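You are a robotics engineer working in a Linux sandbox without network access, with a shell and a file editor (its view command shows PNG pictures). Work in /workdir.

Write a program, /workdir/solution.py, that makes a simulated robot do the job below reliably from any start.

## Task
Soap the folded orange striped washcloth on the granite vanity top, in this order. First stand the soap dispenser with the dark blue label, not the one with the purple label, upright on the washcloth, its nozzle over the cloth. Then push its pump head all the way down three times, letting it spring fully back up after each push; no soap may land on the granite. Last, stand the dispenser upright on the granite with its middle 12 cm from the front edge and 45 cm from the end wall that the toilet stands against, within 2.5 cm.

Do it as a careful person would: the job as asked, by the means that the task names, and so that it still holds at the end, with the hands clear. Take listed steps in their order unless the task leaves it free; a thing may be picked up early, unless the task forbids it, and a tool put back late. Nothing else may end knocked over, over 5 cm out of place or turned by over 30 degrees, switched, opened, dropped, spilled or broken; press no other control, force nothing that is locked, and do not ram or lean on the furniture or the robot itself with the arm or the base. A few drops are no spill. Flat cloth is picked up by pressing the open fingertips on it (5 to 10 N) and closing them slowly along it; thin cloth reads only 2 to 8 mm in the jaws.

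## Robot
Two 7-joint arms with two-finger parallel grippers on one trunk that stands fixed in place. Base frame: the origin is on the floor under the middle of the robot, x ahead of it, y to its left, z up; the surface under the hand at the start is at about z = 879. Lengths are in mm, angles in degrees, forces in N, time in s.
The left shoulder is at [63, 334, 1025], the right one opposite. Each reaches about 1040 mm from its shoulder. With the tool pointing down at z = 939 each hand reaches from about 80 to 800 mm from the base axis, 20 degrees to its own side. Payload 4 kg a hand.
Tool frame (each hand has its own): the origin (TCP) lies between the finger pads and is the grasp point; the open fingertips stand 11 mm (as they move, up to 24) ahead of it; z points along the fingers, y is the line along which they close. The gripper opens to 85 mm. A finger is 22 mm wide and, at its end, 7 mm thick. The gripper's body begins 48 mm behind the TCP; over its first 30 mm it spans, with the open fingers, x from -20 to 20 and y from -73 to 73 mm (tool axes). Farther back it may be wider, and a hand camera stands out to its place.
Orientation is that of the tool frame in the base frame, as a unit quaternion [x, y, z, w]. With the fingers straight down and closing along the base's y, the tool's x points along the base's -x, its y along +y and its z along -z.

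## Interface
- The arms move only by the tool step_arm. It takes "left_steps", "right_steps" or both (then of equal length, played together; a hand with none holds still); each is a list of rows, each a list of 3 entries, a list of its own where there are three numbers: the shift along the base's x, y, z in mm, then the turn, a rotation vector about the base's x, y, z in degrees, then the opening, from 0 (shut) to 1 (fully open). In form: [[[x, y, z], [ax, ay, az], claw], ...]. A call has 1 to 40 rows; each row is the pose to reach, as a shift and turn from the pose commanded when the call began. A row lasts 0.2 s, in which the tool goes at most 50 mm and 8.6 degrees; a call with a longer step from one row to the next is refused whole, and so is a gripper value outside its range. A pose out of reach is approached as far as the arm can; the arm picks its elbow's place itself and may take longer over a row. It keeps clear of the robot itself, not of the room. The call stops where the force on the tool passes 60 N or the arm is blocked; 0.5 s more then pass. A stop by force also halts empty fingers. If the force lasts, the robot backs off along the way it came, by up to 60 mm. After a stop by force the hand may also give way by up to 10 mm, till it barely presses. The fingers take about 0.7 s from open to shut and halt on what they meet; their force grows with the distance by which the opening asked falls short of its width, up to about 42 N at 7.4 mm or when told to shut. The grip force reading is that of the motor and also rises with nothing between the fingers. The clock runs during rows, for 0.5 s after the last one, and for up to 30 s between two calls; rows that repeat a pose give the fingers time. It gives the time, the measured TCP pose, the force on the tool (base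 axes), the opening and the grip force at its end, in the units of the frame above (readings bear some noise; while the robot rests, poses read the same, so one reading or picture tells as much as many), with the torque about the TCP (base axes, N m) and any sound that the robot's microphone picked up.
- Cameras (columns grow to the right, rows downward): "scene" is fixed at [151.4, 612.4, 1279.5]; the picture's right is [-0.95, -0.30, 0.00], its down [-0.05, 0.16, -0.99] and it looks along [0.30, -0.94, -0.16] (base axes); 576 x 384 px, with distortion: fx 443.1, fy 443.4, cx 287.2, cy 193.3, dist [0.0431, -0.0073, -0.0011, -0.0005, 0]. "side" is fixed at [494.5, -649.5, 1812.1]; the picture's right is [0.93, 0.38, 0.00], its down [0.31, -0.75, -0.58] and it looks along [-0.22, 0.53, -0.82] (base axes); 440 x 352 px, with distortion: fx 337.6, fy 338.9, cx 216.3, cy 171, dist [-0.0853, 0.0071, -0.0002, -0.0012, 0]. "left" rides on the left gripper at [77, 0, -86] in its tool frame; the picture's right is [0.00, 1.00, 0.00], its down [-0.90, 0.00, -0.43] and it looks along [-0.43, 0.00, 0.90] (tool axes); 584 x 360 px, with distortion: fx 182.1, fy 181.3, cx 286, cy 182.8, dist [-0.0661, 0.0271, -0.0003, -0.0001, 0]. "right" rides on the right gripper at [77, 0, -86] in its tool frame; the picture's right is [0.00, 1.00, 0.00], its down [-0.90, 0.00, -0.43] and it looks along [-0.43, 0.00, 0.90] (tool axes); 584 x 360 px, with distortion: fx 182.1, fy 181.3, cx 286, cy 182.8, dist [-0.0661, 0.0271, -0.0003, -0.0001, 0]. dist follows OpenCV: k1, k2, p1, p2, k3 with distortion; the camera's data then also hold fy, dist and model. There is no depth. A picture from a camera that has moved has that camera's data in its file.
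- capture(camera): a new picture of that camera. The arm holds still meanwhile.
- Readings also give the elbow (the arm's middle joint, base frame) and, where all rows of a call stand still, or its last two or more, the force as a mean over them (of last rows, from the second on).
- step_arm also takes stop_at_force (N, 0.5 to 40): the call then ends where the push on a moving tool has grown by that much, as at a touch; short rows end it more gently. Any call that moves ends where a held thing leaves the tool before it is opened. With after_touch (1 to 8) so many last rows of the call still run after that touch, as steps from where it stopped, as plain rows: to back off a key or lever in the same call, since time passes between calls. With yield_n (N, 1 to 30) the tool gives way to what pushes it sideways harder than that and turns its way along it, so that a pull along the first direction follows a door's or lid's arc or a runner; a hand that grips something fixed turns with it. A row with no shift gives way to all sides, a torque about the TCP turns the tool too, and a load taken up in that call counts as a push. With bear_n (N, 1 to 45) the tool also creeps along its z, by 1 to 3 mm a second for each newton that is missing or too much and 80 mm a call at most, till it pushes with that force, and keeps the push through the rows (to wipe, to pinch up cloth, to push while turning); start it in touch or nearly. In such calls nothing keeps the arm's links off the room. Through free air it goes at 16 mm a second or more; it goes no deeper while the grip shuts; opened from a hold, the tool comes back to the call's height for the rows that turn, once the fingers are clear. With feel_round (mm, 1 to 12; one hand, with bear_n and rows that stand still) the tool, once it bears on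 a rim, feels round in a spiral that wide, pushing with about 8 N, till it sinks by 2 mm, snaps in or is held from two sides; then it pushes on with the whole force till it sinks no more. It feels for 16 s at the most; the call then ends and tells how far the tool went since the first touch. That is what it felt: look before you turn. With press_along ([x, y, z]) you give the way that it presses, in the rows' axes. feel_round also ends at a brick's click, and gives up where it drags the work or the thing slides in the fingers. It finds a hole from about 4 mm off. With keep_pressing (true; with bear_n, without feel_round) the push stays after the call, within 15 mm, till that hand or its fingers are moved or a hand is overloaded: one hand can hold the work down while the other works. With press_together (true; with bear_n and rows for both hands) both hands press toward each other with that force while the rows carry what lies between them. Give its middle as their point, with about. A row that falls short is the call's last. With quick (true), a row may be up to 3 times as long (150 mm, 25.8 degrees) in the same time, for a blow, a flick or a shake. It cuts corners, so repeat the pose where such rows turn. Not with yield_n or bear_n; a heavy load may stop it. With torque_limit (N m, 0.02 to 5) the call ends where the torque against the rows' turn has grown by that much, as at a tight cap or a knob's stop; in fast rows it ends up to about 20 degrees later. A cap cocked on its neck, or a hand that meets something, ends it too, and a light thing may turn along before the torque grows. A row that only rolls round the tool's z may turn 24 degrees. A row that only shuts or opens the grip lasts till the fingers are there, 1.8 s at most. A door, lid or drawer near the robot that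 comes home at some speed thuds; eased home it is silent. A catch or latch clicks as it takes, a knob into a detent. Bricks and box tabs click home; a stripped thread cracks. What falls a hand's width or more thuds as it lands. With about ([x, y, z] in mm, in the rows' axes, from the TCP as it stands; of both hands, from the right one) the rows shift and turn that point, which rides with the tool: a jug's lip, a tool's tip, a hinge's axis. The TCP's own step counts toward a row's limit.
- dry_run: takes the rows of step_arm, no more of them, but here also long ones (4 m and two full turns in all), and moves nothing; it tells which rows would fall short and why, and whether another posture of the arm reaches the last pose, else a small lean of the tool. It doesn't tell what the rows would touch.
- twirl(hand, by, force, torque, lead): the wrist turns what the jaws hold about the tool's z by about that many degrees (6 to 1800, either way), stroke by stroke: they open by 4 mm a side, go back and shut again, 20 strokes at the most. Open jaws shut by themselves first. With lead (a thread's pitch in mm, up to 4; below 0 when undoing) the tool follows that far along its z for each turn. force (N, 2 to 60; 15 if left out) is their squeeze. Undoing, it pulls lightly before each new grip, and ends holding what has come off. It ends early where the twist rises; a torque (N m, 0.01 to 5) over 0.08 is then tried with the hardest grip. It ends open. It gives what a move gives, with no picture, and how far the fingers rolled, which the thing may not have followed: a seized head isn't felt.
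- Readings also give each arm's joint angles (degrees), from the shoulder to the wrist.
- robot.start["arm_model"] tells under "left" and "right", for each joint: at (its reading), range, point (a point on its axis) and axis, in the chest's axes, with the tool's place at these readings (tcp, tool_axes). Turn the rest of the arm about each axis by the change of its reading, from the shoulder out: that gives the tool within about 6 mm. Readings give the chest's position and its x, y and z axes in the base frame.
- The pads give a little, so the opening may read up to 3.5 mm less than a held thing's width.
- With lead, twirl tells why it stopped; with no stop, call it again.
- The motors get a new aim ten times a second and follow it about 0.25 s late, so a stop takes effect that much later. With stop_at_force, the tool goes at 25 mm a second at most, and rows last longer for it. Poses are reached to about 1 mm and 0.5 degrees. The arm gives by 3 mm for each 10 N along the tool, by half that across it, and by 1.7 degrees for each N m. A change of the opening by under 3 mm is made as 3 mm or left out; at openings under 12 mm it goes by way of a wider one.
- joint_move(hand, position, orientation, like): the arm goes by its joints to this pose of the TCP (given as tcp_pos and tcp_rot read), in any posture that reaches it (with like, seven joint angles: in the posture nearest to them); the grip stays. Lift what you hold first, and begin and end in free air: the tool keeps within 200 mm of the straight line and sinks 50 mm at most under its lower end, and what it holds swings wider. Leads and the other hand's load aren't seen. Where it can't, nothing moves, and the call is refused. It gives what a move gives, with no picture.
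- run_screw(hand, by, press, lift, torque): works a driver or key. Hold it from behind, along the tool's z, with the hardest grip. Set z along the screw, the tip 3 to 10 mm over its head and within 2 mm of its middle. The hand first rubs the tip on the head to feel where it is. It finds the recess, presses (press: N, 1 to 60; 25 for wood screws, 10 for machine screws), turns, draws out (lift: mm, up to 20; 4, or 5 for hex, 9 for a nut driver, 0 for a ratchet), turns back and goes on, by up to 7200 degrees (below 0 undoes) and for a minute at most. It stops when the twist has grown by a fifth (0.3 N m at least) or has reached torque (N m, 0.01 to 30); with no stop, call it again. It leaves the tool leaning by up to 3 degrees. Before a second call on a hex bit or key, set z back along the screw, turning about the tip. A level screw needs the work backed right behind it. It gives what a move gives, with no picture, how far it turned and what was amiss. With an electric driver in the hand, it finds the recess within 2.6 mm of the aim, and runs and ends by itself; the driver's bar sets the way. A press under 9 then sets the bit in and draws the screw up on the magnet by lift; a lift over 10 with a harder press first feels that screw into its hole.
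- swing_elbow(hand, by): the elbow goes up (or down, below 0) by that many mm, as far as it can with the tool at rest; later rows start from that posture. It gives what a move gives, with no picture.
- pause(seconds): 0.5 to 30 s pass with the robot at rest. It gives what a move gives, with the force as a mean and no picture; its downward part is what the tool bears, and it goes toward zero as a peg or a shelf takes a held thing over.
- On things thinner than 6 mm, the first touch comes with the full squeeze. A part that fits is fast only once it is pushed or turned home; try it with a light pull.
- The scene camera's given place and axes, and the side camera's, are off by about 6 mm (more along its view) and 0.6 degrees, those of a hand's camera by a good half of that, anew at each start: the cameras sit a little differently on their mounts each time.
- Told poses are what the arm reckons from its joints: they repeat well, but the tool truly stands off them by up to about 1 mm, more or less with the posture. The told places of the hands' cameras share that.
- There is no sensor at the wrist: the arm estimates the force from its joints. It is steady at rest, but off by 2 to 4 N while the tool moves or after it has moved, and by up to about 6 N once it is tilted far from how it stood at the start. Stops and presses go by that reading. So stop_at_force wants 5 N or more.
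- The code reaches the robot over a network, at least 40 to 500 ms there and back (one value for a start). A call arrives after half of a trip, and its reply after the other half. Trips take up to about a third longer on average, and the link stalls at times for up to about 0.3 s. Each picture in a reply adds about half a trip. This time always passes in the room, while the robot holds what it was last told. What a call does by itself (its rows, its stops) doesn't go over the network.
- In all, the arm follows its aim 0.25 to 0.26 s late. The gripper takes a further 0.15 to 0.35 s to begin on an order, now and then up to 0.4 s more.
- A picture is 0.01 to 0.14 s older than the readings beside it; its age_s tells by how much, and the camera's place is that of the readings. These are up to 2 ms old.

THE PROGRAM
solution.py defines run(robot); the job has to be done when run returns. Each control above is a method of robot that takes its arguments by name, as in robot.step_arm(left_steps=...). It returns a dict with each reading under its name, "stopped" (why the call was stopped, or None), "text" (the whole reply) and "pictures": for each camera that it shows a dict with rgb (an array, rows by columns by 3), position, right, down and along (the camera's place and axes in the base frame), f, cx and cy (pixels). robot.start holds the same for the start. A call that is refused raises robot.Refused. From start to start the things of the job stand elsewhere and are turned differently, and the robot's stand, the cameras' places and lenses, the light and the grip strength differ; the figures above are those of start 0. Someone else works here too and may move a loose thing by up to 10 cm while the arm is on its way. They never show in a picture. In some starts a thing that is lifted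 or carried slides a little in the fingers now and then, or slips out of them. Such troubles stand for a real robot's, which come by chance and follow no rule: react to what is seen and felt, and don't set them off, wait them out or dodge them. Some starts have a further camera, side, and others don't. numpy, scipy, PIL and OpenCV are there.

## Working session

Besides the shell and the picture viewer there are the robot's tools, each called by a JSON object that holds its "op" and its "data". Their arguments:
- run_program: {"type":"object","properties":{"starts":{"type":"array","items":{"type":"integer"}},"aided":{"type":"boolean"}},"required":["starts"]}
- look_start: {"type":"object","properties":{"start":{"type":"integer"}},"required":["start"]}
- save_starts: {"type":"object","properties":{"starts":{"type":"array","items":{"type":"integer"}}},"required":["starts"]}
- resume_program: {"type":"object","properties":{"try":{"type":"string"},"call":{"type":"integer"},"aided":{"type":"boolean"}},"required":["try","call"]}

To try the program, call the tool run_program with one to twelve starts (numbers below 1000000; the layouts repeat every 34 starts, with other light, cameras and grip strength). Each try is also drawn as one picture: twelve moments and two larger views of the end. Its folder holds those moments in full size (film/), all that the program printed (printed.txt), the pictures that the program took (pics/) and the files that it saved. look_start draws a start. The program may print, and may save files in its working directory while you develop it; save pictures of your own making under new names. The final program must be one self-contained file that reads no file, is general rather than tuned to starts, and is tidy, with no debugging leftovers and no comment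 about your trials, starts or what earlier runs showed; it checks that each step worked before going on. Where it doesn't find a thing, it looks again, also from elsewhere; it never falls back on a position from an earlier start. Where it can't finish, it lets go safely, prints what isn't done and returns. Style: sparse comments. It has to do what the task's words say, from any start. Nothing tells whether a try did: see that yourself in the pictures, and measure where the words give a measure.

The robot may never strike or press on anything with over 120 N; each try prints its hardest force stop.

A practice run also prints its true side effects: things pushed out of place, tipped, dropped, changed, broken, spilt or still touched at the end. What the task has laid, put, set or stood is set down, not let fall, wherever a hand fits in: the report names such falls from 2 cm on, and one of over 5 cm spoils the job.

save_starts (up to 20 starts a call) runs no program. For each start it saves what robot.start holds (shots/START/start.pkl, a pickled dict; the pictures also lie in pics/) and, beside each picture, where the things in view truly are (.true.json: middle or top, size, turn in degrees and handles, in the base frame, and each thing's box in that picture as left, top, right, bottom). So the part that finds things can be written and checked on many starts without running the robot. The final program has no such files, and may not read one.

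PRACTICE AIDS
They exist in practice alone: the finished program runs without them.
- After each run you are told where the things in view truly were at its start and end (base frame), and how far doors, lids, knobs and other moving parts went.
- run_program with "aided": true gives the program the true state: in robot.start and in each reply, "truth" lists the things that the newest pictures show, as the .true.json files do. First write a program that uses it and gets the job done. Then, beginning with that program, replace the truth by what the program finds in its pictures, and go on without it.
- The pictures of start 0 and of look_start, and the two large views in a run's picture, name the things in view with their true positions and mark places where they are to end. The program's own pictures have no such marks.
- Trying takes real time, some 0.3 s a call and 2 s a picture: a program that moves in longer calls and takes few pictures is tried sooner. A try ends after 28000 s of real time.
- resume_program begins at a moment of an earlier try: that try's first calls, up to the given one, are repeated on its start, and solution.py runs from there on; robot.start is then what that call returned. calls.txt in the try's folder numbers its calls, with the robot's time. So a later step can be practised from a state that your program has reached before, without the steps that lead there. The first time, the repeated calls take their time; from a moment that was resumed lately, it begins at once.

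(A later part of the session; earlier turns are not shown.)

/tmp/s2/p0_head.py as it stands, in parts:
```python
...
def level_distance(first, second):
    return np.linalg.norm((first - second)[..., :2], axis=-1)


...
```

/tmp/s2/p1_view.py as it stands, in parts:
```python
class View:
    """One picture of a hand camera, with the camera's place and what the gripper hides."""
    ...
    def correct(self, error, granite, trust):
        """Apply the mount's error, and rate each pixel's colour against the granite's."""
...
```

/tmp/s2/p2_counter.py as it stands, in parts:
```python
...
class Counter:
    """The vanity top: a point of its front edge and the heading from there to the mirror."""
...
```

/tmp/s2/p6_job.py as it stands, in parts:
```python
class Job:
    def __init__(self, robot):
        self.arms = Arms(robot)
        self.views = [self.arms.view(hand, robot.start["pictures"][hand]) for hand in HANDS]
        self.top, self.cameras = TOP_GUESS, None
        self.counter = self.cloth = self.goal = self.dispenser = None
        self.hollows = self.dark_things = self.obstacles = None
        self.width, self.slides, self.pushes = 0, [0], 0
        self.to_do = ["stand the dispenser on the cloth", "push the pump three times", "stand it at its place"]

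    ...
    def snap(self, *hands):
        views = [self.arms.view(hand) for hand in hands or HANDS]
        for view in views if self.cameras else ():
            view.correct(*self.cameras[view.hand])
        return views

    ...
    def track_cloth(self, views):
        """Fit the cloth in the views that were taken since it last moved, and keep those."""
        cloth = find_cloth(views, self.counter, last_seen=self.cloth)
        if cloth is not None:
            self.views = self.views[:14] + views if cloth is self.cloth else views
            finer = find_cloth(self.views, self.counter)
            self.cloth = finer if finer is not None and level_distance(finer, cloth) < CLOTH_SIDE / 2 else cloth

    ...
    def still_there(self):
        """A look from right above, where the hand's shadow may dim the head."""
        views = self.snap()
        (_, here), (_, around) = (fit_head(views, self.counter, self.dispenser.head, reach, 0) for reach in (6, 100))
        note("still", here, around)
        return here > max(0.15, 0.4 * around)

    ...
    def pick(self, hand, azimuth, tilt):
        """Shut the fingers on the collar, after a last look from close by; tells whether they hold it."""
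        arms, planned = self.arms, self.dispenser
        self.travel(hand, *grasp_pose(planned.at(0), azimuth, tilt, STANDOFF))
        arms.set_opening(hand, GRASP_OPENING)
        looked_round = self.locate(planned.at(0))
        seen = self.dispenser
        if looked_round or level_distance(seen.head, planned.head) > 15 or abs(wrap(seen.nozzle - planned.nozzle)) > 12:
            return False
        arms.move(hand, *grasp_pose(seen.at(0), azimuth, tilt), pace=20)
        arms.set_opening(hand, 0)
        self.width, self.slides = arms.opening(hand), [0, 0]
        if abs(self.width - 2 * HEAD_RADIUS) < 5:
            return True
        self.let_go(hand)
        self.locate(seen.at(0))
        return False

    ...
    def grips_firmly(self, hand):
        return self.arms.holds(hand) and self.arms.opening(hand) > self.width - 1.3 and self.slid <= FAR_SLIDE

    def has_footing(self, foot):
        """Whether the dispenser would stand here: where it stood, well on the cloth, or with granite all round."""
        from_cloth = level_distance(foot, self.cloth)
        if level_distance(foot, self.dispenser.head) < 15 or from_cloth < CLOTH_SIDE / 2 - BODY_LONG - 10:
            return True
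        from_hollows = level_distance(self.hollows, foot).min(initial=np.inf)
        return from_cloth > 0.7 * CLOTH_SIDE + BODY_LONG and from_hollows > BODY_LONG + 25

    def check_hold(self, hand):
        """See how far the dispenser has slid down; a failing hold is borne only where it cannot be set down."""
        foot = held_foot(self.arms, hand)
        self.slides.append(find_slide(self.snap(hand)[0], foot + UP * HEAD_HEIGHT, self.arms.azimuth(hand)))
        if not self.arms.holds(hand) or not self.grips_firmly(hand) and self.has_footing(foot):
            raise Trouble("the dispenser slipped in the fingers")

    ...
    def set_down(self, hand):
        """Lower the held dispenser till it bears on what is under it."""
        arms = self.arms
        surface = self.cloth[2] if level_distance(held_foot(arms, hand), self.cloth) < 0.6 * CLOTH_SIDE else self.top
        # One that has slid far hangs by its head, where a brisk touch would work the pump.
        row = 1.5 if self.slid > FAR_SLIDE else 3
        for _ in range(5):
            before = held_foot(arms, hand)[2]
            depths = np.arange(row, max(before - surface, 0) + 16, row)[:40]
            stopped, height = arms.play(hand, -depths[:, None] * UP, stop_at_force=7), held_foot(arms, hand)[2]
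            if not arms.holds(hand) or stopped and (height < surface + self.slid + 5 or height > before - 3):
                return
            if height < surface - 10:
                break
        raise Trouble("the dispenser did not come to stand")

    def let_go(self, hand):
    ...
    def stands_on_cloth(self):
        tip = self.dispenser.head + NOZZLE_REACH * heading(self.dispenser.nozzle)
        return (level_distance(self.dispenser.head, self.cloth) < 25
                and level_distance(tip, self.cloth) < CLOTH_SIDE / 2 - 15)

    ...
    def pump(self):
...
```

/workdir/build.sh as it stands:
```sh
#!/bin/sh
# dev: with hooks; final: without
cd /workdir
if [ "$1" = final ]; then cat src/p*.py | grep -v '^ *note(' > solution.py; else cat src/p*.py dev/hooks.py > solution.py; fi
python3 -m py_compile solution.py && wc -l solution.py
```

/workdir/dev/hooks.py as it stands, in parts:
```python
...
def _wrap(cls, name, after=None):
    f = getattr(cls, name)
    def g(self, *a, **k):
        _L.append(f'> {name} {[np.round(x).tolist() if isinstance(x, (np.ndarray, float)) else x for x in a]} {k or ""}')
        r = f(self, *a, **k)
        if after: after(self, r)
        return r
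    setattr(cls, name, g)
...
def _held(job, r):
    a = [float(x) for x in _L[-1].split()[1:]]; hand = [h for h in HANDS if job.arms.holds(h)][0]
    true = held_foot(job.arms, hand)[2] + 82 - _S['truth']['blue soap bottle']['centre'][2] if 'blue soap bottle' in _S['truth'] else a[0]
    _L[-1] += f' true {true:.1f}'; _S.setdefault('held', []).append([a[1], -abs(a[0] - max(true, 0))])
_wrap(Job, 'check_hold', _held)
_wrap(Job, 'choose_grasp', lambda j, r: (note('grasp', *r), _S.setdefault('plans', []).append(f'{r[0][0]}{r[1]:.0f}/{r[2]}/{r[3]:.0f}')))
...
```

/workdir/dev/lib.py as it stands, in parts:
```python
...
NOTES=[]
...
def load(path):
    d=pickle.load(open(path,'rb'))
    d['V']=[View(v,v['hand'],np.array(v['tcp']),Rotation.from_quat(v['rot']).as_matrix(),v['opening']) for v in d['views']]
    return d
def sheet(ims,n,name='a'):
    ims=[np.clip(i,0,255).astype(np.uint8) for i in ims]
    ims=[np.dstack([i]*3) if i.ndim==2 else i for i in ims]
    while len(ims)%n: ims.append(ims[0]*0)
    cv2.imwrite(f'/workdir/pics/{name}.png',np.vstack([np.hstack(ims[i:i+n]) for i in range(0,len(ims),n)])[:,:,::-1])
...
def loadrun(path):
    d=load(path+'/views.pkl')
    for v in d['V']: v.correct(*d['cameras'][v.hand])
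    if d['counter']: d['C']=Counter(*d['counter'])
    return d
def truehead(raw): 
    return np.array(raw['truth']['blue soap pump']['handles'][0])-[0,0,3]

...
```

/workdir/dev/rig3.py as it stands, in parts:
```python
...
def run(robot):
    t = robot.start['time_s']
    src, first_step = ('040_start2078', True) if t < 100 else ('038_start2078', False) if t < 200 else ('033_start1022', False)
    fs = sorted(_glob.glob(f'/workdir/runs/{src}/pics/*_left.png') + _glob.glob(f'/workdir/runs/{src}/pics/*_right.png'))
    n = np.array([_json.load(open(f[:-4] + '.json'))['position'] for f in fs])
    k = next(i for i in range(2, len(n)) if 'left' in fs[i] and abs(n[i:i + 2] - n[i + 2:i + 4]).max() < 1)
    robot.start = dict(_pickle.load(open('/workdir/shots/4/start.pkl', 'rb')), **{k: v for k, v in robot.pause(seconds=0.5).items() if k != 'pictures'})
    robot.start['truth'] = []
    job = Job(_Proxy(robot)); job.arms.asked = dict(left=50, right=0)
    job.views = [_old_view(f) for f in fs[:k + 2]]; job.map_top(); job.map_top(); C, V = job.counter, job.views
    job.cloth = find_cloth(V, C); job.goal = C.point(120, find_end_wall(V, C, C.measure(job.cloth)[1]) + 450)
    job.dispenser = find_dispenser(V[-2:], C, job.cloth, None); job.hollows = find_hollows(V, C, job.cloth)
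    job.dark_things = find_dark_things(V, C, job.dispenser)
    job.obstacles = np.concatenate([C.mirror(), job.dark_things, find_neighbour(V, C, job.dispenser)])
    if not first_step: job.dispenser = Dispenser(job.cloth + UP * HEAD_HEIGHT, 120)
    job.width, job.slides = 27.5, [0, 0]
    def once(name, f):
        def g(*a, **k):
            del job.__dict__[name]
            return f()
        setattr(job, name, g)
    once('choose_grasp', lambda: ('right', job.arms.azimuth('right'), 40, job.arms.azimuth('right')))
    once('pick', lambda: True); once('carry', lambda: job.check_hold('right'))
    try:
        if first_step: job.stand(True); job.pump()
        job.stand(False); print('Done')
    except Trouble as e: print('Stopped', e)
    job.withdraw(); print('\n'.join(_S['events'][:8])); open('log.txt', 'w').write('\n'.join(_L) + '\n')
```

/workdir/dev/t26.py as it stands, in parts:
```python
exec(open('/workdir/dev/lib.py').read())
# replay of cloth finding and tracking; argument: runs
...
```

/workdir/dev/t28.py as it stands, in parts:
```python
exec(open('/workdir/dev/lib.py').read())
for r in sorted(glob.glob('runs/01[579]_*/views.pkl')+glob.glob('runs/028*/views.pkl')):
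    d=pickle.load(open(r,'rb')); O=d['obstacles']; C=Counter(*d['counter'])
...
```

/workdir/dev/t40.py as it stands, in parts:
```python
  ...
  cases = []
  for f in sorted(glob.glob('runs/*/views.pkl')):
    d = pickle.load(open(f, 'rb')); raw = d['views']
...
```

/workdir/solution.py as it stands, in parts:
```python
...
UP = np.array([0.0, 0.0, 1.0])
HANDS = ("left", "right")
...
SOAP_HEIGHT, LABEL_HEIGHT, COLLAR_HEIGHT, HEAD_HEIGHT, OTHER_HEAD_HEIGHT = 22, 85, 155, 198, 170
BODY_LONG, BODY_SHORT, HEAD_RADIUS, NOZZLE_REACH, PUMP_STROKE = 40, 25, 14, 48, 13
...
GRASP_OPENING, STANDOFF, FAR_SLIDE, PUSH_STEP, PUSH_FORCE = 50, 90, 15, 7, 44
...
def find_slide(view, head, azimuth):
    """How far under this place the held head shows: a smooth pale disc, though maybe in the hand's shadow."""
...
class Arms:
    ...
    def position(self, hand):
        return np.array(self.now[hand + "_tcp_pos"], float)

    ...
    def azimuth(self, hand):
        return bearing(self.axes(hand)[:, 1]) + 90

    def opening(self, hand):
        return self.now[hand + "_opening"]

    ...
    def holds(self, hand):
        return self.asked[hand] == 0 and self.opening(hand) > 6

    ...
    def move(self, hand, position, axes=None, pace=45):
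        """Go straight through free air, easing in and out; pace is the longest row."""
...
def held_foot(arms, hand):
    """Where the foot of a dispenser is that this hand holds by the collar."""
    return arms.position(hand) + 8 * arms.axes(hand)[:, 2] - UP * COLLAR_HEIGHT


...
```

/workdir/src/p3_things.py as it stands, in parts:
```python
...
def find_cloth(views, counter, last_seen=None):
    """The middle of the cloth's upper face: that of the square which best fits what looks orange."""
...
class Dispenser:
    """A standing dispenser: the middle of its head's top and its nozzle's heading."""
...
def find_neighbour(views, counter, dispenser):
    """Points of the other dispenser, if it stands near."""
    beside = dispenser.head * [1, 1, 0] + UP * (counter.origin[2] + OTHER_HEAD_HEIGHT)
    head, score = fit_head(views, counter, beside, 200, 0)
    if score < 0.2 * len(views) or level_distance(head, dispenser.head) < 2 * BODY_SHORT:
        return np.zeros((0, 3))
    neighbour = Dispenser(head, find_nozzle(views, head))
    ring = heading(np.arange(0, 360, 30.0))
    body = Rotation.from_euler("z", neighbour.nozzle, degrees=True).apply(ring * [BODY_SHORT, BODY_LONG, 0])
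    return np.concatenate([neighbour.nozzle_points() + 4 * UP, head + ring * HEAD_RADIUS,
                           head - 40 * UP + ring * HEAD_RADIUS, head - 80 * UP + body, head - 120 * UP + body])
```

```bash
cd /workdir && python3 - <<'E'
p='src/p6_job.py'; s=open(p).read()
def rep(a,b):
    global s
    assert s.count(a)==1,a
    s=s.replace(a,b)
rep("self.width, self.slides, self.pushes = 0, [0], 0","self.slides, self.pushes = [0], 0")
rep('''        self.width, self.slides = arms.opening(hand), [0, 0]
        if abs(self.width - 2 * HEAD_RADIUS) < 5:
''','''        self.slides = [0, 0]
        if self.grips_firmly(hand) and arms.opening(hand) < 2 * HEAD_RADIUS + 5:
''')
rep("self.arms.opening(hand) > self.width - 1.3 and","self.arms.opening(hand) > 2 * HEAD_RADIUS - 3 and")
rep('''    def check_hold(self, hand):
        """See how far the dispenser has slid down; a failing hold is borne only where it cannot be set down."""
        foot = held_foot(self.arms, hand)
        self.slides.append(find_slide(self.snap(hand)[0], foot + UP * HEAD_HEIGHT, self.arms.azimuth(hand)))
        if not self.arms.holds(hand) or not self.grips_firmly(hand) and self.has_footing(foot):
''','''    def measure_slide(self, hand):
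        head = held_foot(self.arms, hand) + UP * HEAD_HEIGHT
        self.slides.append(find_slide(self.snap(hand)[0], head, self.arms.azimuth(hand)))

    def check_hold(self, hand):
        """A failing hold is borne only where the dispenser cannot be set down."""
        self.measure_slide(hand)
        if not self.arms.holds(hand) or not self.grips_firmly(hand) and self.has_footing(held_foot(self.arms, hand)):
''')
rep('''        # One that has slid far hangs by its head, where a brisk touch would work the pump.
        row = 1.5 if self.slid > FAR_SLIDE else 3
        for _ in range(5):
            before = held_foot(arms, hand)[2]
            depths = np.arange(row, max(before - surface, 0) + 16, row)[:40]
''','''        for _ in range(5):
            before = held_foot(arms, hand)[2]
            if self.slid > FAR_SLIDE:
                # It hangs by its head, where a touch firm enough to be felt could work the pump: go by sight.
                arms.move(hand, arms.position(hand) - UP * max(before - self.slid - surface - 5, 0), pace=5)
                return
            depths = np.arange(3, max(before - surface, 0) + 16, 3)[:40]
''')
rep('''            if height < surface - 10:
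                break
''','''            if height < surface - 10:
                break
            self.measure_slide(hand)
''')
open(p,'w').write(s)
p='dev/hooks.py'; s=open(p).read()
rep("_wrap(Job, 'check_hold', _held)","_wrap(Job, 'measure_slide', _held)")
rep("hand = [h for h in HANDS if job.arms.holds(h)][0]","hand = [h for h in HANDS if job.arms.asked[h] == 0][0]")
open(p,'w').write(s)
E
sed -i 's/job.width, job.slides = 27.5, \[0, 0\]/job.slides = [0, 0]/' dev/rig3.py
python3 dev/t43.py src; ./build.sh && cat dev/rig3.py >> solution.py
```

```text
granite 189 xy [2.3  3.42 4.45] z [-0.55 -0.19  0.74  1.56  2.43] noz [3. 5.] soap [15.21 19.9  22.62] cpu 0.02 true z [1077. 1077. 1077. 1077. 1077.]
on cloth 79 xy [1.55 2.56 3.59] z [-0.66  0.49  2.01  3.34  4.25] noz [2. 4.] soap [ 8.28 20.81 30.54] cpu 0.14 true z [1095. 1095. 1095. 1095. 1095.]
012_start43:12 [  nan   nan   nan  0.27 19.23  0.  ]
017_start77:13 [  nan   nan   nan  0.24 21.58  0.  ]
017_start78:13 [  nan   nan   nan  0.25 20.15  0.  ]
017_start78:19 [  nan   nan   nan  0.4  20.15  0.  ]
017_start81:12 [  nan   nan   nan  0.31 19.9   0.  ]
038_2078:8 [ 5.12 -0.02  0.    0.44 15.89  0.  ]
038_2078:2 [  nan   nan   nan  0.16 22.97  0.  ]
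045:171 [  1.81  -0.02 108.     1.    13.52   0.  ]
1181 solution.py
```

{"op": "resume_program", "data": {"try": "038_start2078", "call": 130, "aided": true}}

```text
start 2078: the program ran to its end; ended at 207 s after 29 calls; force stops 0; side effects: none; picture: runs/051_start2078/film.png
truly, at the start (base frame, mm): blue soap bottle middle [682.0, 176.0, 961.0], turned -145.0 degrees; orange washcloth middle [335.0, -73.0, 890.0], its own corners [[425.0, 29.0, 882.0], [409.0, 32.0, 887.0], [409.0, 35.0, 893.0], [426.0, 13.0, 897.0]], 27% lying open; blue soap pump middle [678.0, 181.0, 1072.0], slid to -0.0 (shut 0.0, open 13.0); vanity top top [390.0, -330.0, 879.0], turned 180.0 degrees; wipes tub lid middle [457.0, 727.0, 1094.0], turned to -0.0 degrees (shut 0.0, open 120.0); bathroom spray trigger middle [544.0, 618.0, 1087.0], turned to -0.0 degrees (shut 0.0, open 22.0); wipes tub middle [458.0, 727.0, 984.0], turned -80.0 degrees; bathroom spray middle [563.0, 650.0, 1009.0], turned -30.0 degrees; glass spray trigger middle [662.0, 664.0, 1115.0], turned to -0.0 degrees (shut 0.0, open 22.0); tall plastic cup middle [615.0, -26.0, 963.0], turned -125.0 degrees
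truly, at the end (base frame, mm): blue soap bottle middle [346.0, -296.0, 961.0], turned 180.0 degrees; orange washcloth middle [335.0, -73.0, 890.0], its own corners [[425.0, 29.0, 882.0], [409.0, 32.0, 887.0], [409.0, 35.0, 893.0], [426.0, 12.0, 897.0]], 27% lying open; blue soap pump middle [346.0, -288.0, 1072.0], slid to -0.0 (shut 0.0, open 13.0); vanity top top [390.0, -330.0, 879.0], turned 180.0 degrees; paper towel roll middle [534.0, -514.0, 1023.0], turned 180.0 degrees; paper towel stand middle [534.0, -514.0, 1040.0], turned -145.0 degrees; tall plastic cup middle [615.0, -26.0, 963.0], turned -125.0 degrees; lilac soap pump middle [684.0, 79.0, 1044.0], slid to -0.0 (shut 0.0, open 13.0)
truly, parts that move: blue soap pump slides from 0 (shut) to 13 (open) mm: -0 at the start, -0 to -0 on the way, -0 at the end; wipes tub lid turns from 0 (shut) to 120 (open) degrees: -0 at the start, -0 to -0 on the way, -0 at the end; bathroom spray trigger turns from 0 (shut) to 22 (open) degrees: -0 at the start, -0 to -0 on the way, -0 at the end; glass spray trigger turns from 0 (shut) to 22 (open) degrees: -0 at the start, -0 to -0 on the way, -0 at the end; lilac soap pump slides from 0 (shut) to 13 (open) mm: -0 at the start, -0 to -0 on the way, -0 at the end; cold faucet handle turns from 0 (shut) to 75 (open) degrees: 0.1 at the start, 0.1 to 0.1 on the way, 0.1 at the end; bathroom outlet test button slides from 0 (shut) to 3 (open) mm: -0 at the start, -0 to -0 on the way, -0 at the end; bathroom outlet reset button slides from 0 (shut) to 3 (open) mm: -0 at the start, -0 to -0 on the way, -0 at the end
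Trying again: the dispenser slipped in the fingers.
Done
t=179 moved blue soap bottle [-4.0, 4.0, -2.0] yaw 175.0>175.0 tilt 1
t=191 slide [-1.0, 3.0, -0.0, 1.0, 2.0]
```

{"op": "resume_program", "data": {"try": "040_start2078", "call": 31, "aided": true}}

```text
start 2078: the program ran to its end; ended at 211 s after 126 calls; force stops 0; side effects: none; picture: runs/052_start2078/film.png
truly, at the start (base frame, mm): blue soap bottle middle [682.0, 176.0, 961.0], turned -145.0 degrees; orange washcloth middle [335.0, -73.0, 890.0], its own corners [[425.0, 29.0, 882.0], [409.0, 32.0, 887.0], [409.0, 35.0, 893.0], [426.0, 13.0, 897.0]], 27% lying open; blue soap pump middle [678.0, 181.0, 1072.0], slid to -0.0 (shut 0.0, open 13.0); vanity top top [390.0, -330.0, 879.0], turned 180.0 degrees; wipes tub lid middle [457.0, 727.0, 1094.0], turned to -0.0 degrees (shut 0.0, open 120.0); bathroom spray trigger middle [544.0, 618.0, 1087.0], turned to -0.0 degrees (shut 0.0, open 22.0); wipes tub middle [458.0, 727.0, 984.0], turned -80.0 degrees; bathroom spray middle [563.0, 650.0, 1009.0], turned -30.0 degrees; glass spray trigger middle [662.0, 664.0, 1115.0], turned to -0.0 degrees (shut 0.0, open 22.0); tall plastic cup middle [615.0, -26.0, 963.0], turned -125.0 degrees
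truly, at the end (base frame, mm): blue soap bottle middle [350.0, -299.0, 961.0], turned -154.0 degrees; orange washcloth middle [335.0, -73.0, 890.0], its own corners [[425.0, 29.0, 882.0], [409.0, 32.0, 887.0], [409.0, 35.0, 893.0], [426.0, 12.0, 897.0]], 27% lying open; blue soap pump middle [346.0, -292.0, 1072.0], slid to -0.0 (shut 0.0, open 13.0); vanity top top [390.0, -330.0, 879.0], turned 180.0 degrees; paper towel roll middle [534.0, -514.0, 1023.0], turned 180.0 degrees; paper towel stand middle [534.0, -514.0, 1040.0], turned -145.0 degrees; bathroom outlet test button middle [306.0, -743.0, 1146.0], slid to -0.0 (shut 0.0, open 3.0); bathroom outlet reset button middle [289.0, -743.0, 1146.0], slid to -0.0 (shut 0.0, open 3.0); lilac soap pump middle [684.0, 79.0, 1044.0], slid to -0.0 (shut 0.0, open 13.0); cold faucet handle middle [677.0, 262.0, 944.0], turned to 0.2 degrees (shut 0.0, open 75.0)
truly, parts that move: blue soap pump slides from 0 (shut) to 13 (open) mm: -0 at the start, -0 to 13 on the way, -0 at the end; wipes tub lid turns from 0 (shut) to 120 (open) degrees: -0 at the start, -0 to -0 on the way, -0 at the end; bathroom spray trigger turns from 0 (shut) to 22 (open) degrees: -0 at the start, -0 to -0 on the way, -0 at the end; glass spray trigger turns from 0 (shut) to 22 (open) degrees: -0 at the start, -0 to -0 on the way, -0 at the end; lilac soap pump slides from 0 (shut) to 13 (open) mm: -0 at the start, -0 to -0 on the way, -0 at the end; cold faucet handle turns from 0 (shut) to 75 (open) degrees: 0.1 at the start, 0.1 to 0.2 on the way, 0.2 at the end; sink drain lift rod slides from 0 (shut) to 24 (open) mm: -0 at the start, -0 to -0 on the way, -0 at the end; hot faucet handle turns from 0 (shut) to 75 (open) degrees: 0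 at the start, 0 to 0 on the way, 0 at the end
Trying again: the dispenser slipped in the fingers.
Done
t=65 moved blue soap bottle [-6.0, -3.0, -2.0] yaw -148.0>-151.0 tilt 0
```

{"op": "resume_program", "data": {"try": "033_start1022", "call": 139, "aided": true}}

```text
start 1022: the program ran to its end; ended at 269 s after 29 calls; force stops 0; side effects: none; picture: runs/053_start1022/film.png
truly, at the start (base frame, mm): blue soap bottle middle [633.0, 210.0, 961.0], turned -144.0 degrees; orange washcloth middle [335.0, -73.0, 890.0], its own corners [[425.0, 29.0, 882.0], [409.0, 32.0, 887.0], [409.0, 35.0, 893.0], [426.0, 13.0, 897.0]], 27% lying open; blue soap pump middle [628.0, 217.0, 1072.0], slid to -0.0 (shut 0.0, open 13.0); vanity top top [390.0, -330.0, 879.0], turned 180.0 degrees; tall plastic cup middle [615.0, -26.0, 963.0], turned -125.0 degrees; lilac soap pump middle [684.0, 79.0, 1044.0], slid to -0.0 (shut 0.0, open 13.0)
truly, at the end (base frame, mm): blue soap bottle middle [351.0, -299.0, 961.0], turned -154.0 degrees; orange washcloth middle [335.0, -73.0, 890.0], its own corners [[425.0, 29.0, 882.0], [409.0, 32.0, 887.0], [409.0, 35.0, 893.0], [426.0, 12.0, 897.0]], 27% lying open; blue soap pump middle [347.0, -291.0, 1072.0], slid to -0.0 (shut 0.0, open 13.0); vanity top top [390.0, -330.0, 879.0], turned 180.0 degrees; paper towel roll middle [534.0, -514.0, 1023.0], turned 180.0 degrees; paper towel stand middle [534.0, -514.0, 1040.0], turned -145.0 degrees; tall plastic cup middle [615.0, -26.0, 963.0], turned -125.0 degrees; lilac soap pump middle [684.0, 79.0, 1044.0], slid to -0.0 (shut 0.0, open 13.0)
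truly, parts that move: blue soap pump slides from 0 (shut) to 13 (open) mm: -0 at the start, -0 to -0 on the way, -0 at the end; lilac soap pump slides from 0 (shut) to 13 (open) mm: -0 at the start, -0 to -0 on the way, -0 at the end
Trying again: the dispenser slipped in the fingers.
Done
t=234 moved blue soap bottle [-4.0, -1.0, -2.0] yaw -154.0>-154.0 tilt 0
```

```bash
cd /workdir && ./build.sh final && cat > dev/t46.py <<'E'
exec(open('/workdir/dev/lib.py').read())
from multiprocessing import Pool
def one(f):
    r=f[:-10]; d=pickle.load(open(f,'rb'))
    if not d.get('cameras') or not d.get('counter') or d['views'][0]['t'] or len(d['cameras']['left'])!=3: return
    raw=d['views']; pairs=[i for i in range(len(raw)-1) if raw[i]['hand']=='left' and raw[i+1]['hand']=='right' and raw[i]['t']==raw[i+1]['t']]
    k=[i for i in pairs if i+2 in pairs and raw[i]['t']==raw[i+2]['t']]
    if not k or 'lilac soap pump' not in d['truth'] or 'blue soap pump' not in raw[k[0]]['truth']: return
    V=[View(v,v['hand'],np.array(v['tcp']),Rotation.from_quat(v['rot']).as_matrix(),v['opening']) for v in raw[:k[0]+2]]
    for v in V: v.correct(*d['cameras'][v.hand])
    h=truehead(raw[k[0]]); NOTES.clear(); n=find_neighbour(V,Counter(*d['counter']),Dispenser(h,0))
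    t=np.array(d['truth']['lilac soap pump']['handles'][0]); N=NOTES[0]
    return f"{r[5:].replace('start','')} d{level_distance(t,h):.0f} s{N[1]/len(V):.2f} e{level_distance(np.array(N[2:]),t):.0f} {'Y' if len(n) else '-'}"
print(' | '.join(x for x in Pool(2).map(one,sorted(glob.glob('runs/*/views.pkl'))) if x))
E
python3 dev/t46.py; timeout 500 python3 dev/t26.py '028*' '03[12]*'
```

```text
1068 solution.py
012_43 d99 s0.57 e2 Y | 013_43 d99 s0.61 e1 Y | 013_71 d219 s0.18 e200 - | 015_68 d261 s0.16 e246 - | 015_69 d232 s0.14 e213 - | 015_70 d147 s0.37 e2 Y | 015_71 d219 s0.18 e200 - | 015_72 d101 s0.50 e2 Y | 015_73 d154 s0.64 e0 Y | 015_74 d156 s0.69 e2 Y | 015_75 d99 s0.66 e1 Y | 017_105 d219 s0.17 e197 - | 017_72 d101 s0.53 e1 Y | 017_76 d99 s0.63 e3 Y | 017_77 d99 s0.53 e3 Y | 017_78 d99 s0.64 e2 Y | 017_79 d99 s0.41 e1 Y | 017_80 d99 s0.61 e4 Y | 017_81 d99 s0.56 e2 Y | 018_139 d219 s0.19 e198 - | 018_78 d99 s0.66 e2 Y | 018_80 d99 s0.65 e3 Y | 018_82 d99 s0.47 e3 Y | 018_83 d99 s0.59 e2 Y | 018_84 d99 s0.57 e2 Y | 019_102 d261 s0.14 e243 - | 019_103 d232 s0.16 e210 - | 019_104 d147 s0.55 e2 Y | 019_107 d154 s0.57 e2 Y | 019_207 d218 s0.15 e199 - | 019_86 d99 s0.67 e2 Y | 020_207 d380 s0.51 e329 Y | 021_207 d380 s0.50 e328 Y | 022_103 d384 s0.44 e409 Y | 023_207 d380 s0.50 e328 Y | 024_207 d380 s0.50 e328 Y | 025_207 d380 s0.50 e328 Y | 026_207 d380 s0.50 e328 Y | 027_207 d380 s0.50 e328 Y | 028_140 d101 s0.63 e3 Y | 028_241 d219 s0.15 e198 - | 028_37 d219 s0.07 e200 - | 028_85 d99 s0.64 e2 Y | 028_87 d99 s0.51 e3 Y | 028_88 d99 s0.62 e0 Y | 031_241 d219 s0.16 e197 - | 031_275 d219 s0.20 e197 - | 031_309 d219 s0.18 e199 - | 031_343 d219 s0.20 e200 - | 031_37 d219 s0.07 e200 - | 031_377 d219 s0.18 e198 - | 032_140 d101 s0.61 e2 Y | 032_174 d101 s0.54 e2 Y | 032_37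 d219 s0.07 e200 - | 039_2040 d261 s0.15 e244 - | 039_2043 d219 s0.14 e196 - | 039_2044 d101 s0.69 e2 Y
028_start140 first 4 1.07 pooled 3 false [] recovered [3, 4, 4]
028_start241 first 8 0.97 pooled 5 false [] recovered [2, 4, 4]
028_start37 first 8 0.97 pooled 6 false [] recovered [2, 4, 4]
028_start85 first 2 1.05 pooled 2 false [] recovered [1, 4, 4]
028_start87 first 3 1.03 pooled 4 false [] recovered [1, 4, 4]
028_start88 first 3 1.07 pooled 2 false [] recovered [1, 4, 4]
031_start241 first 8 0.97 pooled 5 false [] recovered [2, 4, 4]
031_start275 first 12 0.96 pooled 6 false [] recovered [2, 4, 4]
031_start309 first 8 0.98 pooled 4 false [] recovered [2, 4, 4]
031_start343 first 10 0.97 pooled 7 false [] recovered [0, 0, 0]
031_start37 first 9 0.96 pooled 6 false [] recovered [0, 4, 4]
031_start377 first 6 0.99 pooled 2 false [] recovered [0, 1, 0]
032_start140 first 4 1.07 pooled 3 false [] recovered [3, 4, 4]
032_start174 first 3 1.04 pooled 4 false [] recovered [0, 4, 4]
032_start37 first 8 0.97 pooled 5 false [] recovered [2, 4, 4]
```

```bash
cd /workdir && sed -i 's/score < 0.2 \* len(views)/score < 0.25 * len(views)/' src/p3_things.py && cat > dev/t47.py <<'E'
exec(open('/workdir/dev/lib.py').read())
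T=[]
for r in ('runs/031_start343','runs/031_start377'):
    d=loadrun(r); V,raw,C=d['V'],d['views'],d['C']
    true=np.array(raw[0]['truth']['orange washcloth']['centre'])
    pairs=[i for i in range(len(V)-1) if raw[i]['hand']=='left' and raw[i+1]['hand']=='right' and raw[i]['t']==raw[i+1]['t']]
    n=[i for i in pairs if i+2 in pairs and raw[i]['t']==raw[i+2]['t']][0]+4
    for i in [i for i in pairs if i>=n-2][:8]:
        c=find_cloth(V[i:i+2],C,true+[80,0,0]); print(r[-3:],i,raw[i]['t'],[raw[j]['opening'] for j in (i,i+1)],round(NOTES[-1][1],2),None if c is None else int(level_distance(c,true)))
    for i in [i for i in pairs if i>=n-2][1:3]:
        for v in V[i:i+2]:
            T.append(cv2.resize(v.rgb,(292,180))); T.append(cv2.resize(v.orange*255*v.open+60*(1-v.lit),(292,180)))
sheet(T,4)
E
python3 dev/t47.py
```

```text
343 9 33.1 [50.3, 50.3] 0.96 7
343 11 42.7 [50.3, 50.3] 0.58 None
343 21 58.5 [50.3, 26.4] 0.64 None
343 24 60.6 [50.3, 26.4] 0.64 None
343 26 68.3 [50.3, 50.3] 0.86 39
343 28 77.7 [0.0, 50.3] 1.06 4
343 30 97.8 [0.0, 50.3] 1.06 5
343 32 118.8 [0.0, 50.3] 1.06 4
377 9 36.1 [50.5, 50.5] 0.99 3
377 11 48.0 [50.5, 50.5] 1.05 28
377 21 68.2 [50.5, 26.7] 0.97 9
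377 23 77.0 [50.5, 50.5] 1.02 12
377 25 88.7 [0.0, 50.5] 1.06 4
377 27 109.9 [0.0, 50.5] 1.06 3
377 29 131.2 [0.0, 50.5] 1.05 4
377 31 162.7 [0.0, 50.5] 1.1 2
```

View /workdir/pics/a.png

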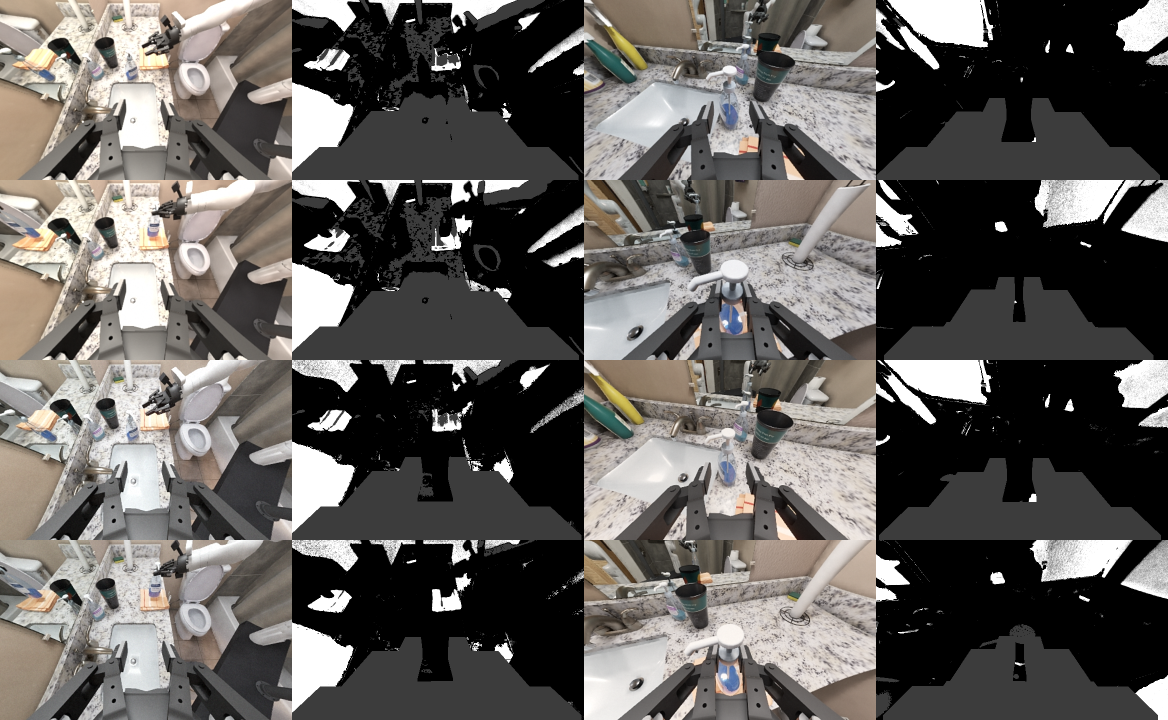

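```bash
cd /workdir && cat > dev/t48.py <<'E'
exec(open('/workdir/dev/lib.py').read())
from multiprocessing import Pool
def one(f):
    r=f[:-10]; d=pickle.load(open(f,'rb'))
    if not d.get('cameras') or not d.get('counter') or d['views'][0]['t'] or len(d['cameras']['left'])!=3 or len(d['views'])>80: return
    d=loadrun(r); V,raw,C=d['V'],d['views'],d['C']
    pairs=[i for i in range(len(V)-1) if raw[i]['hand']=='left' and raw[i+1]['hand']=='right' and raw[i]['t']==raw[i+1]['t']]
    k=[i for i in pairs if i+2 in pairs and raw[i]['t']==raw[i+2]['t']]
    if not k: return
    n=k[0]+2; job=Job.__new__(Job); job.counter=C; job.views=V[:n]; job.cloth=find_cloth(V[:n],C); errs=[]
    for i in [i for i in pairs if i>=n]:
        pumping=min(raw[i]['opening'],raw[i+1]['opening'])<5
        if errs and errs[-1][0] and not pumping: break
        job.track_cloth(V[i:i+2]); errs.append((pumping,level_distance(job.cloth,np.array(raw[i+1]['truth']['orange washcloth']['centre']))))
    return f"{r[5:].replace('start','')} {max(e for p,e in errs if not p):.0f}/{max([e for p,e in errs if p],default=-1):.0f}"
print(' | '.join(x for x in Pool(2).map(one,sorted(glob.glob('runs/01[789]*/views.pkl')+glob.glob('runs/028*/views.pkl')+glob.glob('runs/03*/views.pkl')),1) if x))
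E
time timeout 570 python3 dev/t48.py
```

```text
017_105 4/4 | 017_72 3/3 | 017_76 4/4 | 017_77 4/4 | 017_78 188/188 | 017_79 4/0 | 017_80 3/2 | 017_81 4/3 | 018_139 4/4 | 018_78 3/2 | 018_80 3/2 | 018_82 3/3 | 018_83 5/5 | 018_84 2/2 | 019_102 2/1 | 019_103 2/2 | 019_104 2/3 | 019_107 2/2 | 019_207 4/4 | 019_86 3/3 | 028_140 5/5 | 028_241 5/5 | 028_37 7/-1 | 028_85 2/2 | 028_87 5/4 | 028_88 2/3 | 031_241 5/5 | 031_275 7/7 | 031_309 6/5 | 031_343 8/7 | 031_37 6/-1 | 031_377 5/5 | 032_140 5/4 | 032_174 4/4 | 032_37 5/5 | 039_2040 2/2 | 039_2044 3/3
real	2m6.829s
user	3m59.977s
sys	0m5.357s
```

```bash
cd /workdir && grep '^!!' runs/017_start78/log.txt | cut -c1-150 | head; cat > /tmp/x.py <<'E'
exec(open('/workdir/dev/lib.py').read())
d=loadrun('runs/017_start78'); V,raw,C=d['V'],d['views'],d['C']
pairs=[i for i in range(len(V)-1) if raw[i]['hand']=='left' and raw[i+1]['hand']=='right' and raw[i]['t']==raw[i+1]['t']]
k=[i for i in pairs if i+2 in pairs and raw[i]['t']==raw[i+2]['t']]
n=k[0]+2; job=Job.__new__(Job); job.counter=C; job.views=V[:n]; job.cloth=find_cloth(V[:n],C); print(n,job.cloth,raw[0]['truth']['orange washcloth']['centre'],NOTES[-1]); T=[]
for i in [i for i in pairs if i>=n][:9]:
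    NOTES.clear(); b=job.cloth; job.track_cloth(V[i:i+2]); print(i,raw[i]['t'],job.cloth,np.array([x[1] for x in NOTES]))
    if level_distance(b,job.cloth)>30 and not T:
        for v in V[i:i+2]: T+= [cv2.resize(v.rgb,(438,270)), cv2.resize(v.orange*255*v.open+60*(1-v.lit),(438,270))]
if T: sheet(T,2)
E
python3 /tmp/x.py
```

```text
!! not still there
!! not still there
!! slide [-1.0, 2.0, -38.0, -14.0, 1.0]
!! moved orange washcloth [-145.0, -56.0, -377.0] yaw None>None tilt None
!! moved orange washcloth [-3.0, -1.0, -87.0] yaw None>None tilt None
!! moved orange washcloth [-8.0, -2.0, -180.0] yaw None>None tilt None
!! moved orange washcloth [-9.0, -22.0, -214.0] yaw None>None tilt None
!! not still there
!! not still there
!! not still there
9 [ 337.15 -123.09  897.93] [335.0, -123.0, 890.0] ('cloth', np.float64(1.0362975169963902))
9 31.4 [ 337.1  -122.11  897.93] [1.01 1.03]
11 40.9 [ 337.17 -121.94  897.93] [1.02 1.03]
13 42.7 [ 337.21 -121.84  897.93] [1.02 1.03]
15 44.6 [ 336.97 -121.43  897.93] [1.02 1.03]
17 48.7 [ 336.97 -121.43  897.93] [1.02 1.03]
19 50.6 [ 337.21 -121.84  897.93] [1.02 1.03]
21 52.5 [ 337.21 -121.84  897.93] [1.02 1.03]
23 57.2 [ 338.7  -122.07  897.93] [1.01 1.02]
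25 59.0 [ 338.7  -122.07  897.93] [1.03 1.02]
```

```bash
cd /workdir && python3 - <<'E'
p='src/p6_job.py'; s=open(p).read()
def rep(a,b):
    global s
    assert s.count(a)==1,a
    s=s.replace(a,b)
rep('''        """A look from right above, where the hand's shadow may dim the head."""
        views = self.snap()
''','''        """Check head and cloth from right above, where the hand's shadow may dim the head."""
        views = self.snap()
        self.track_cloth(views)
''')
rep("return here > max(0.15, 0.4 * around)","return here > max(0.15, 0.4 * around) and self.stands_on_cloth()")
open(p,'w').write(s)
E
./build.sh final && cp solution.py dev/final_v5.py && md5sum solution.py && awk 'length>120' solution.py | wc -l && grep -n "note\b" solution.py; python3 -m pyflakes solution.py 2>&1 | head
```

```text
1069 solution.py
69da646065c3984833db0bcbbd0d2f40  solution.py
0
python3.13: No module named pyflakes
```

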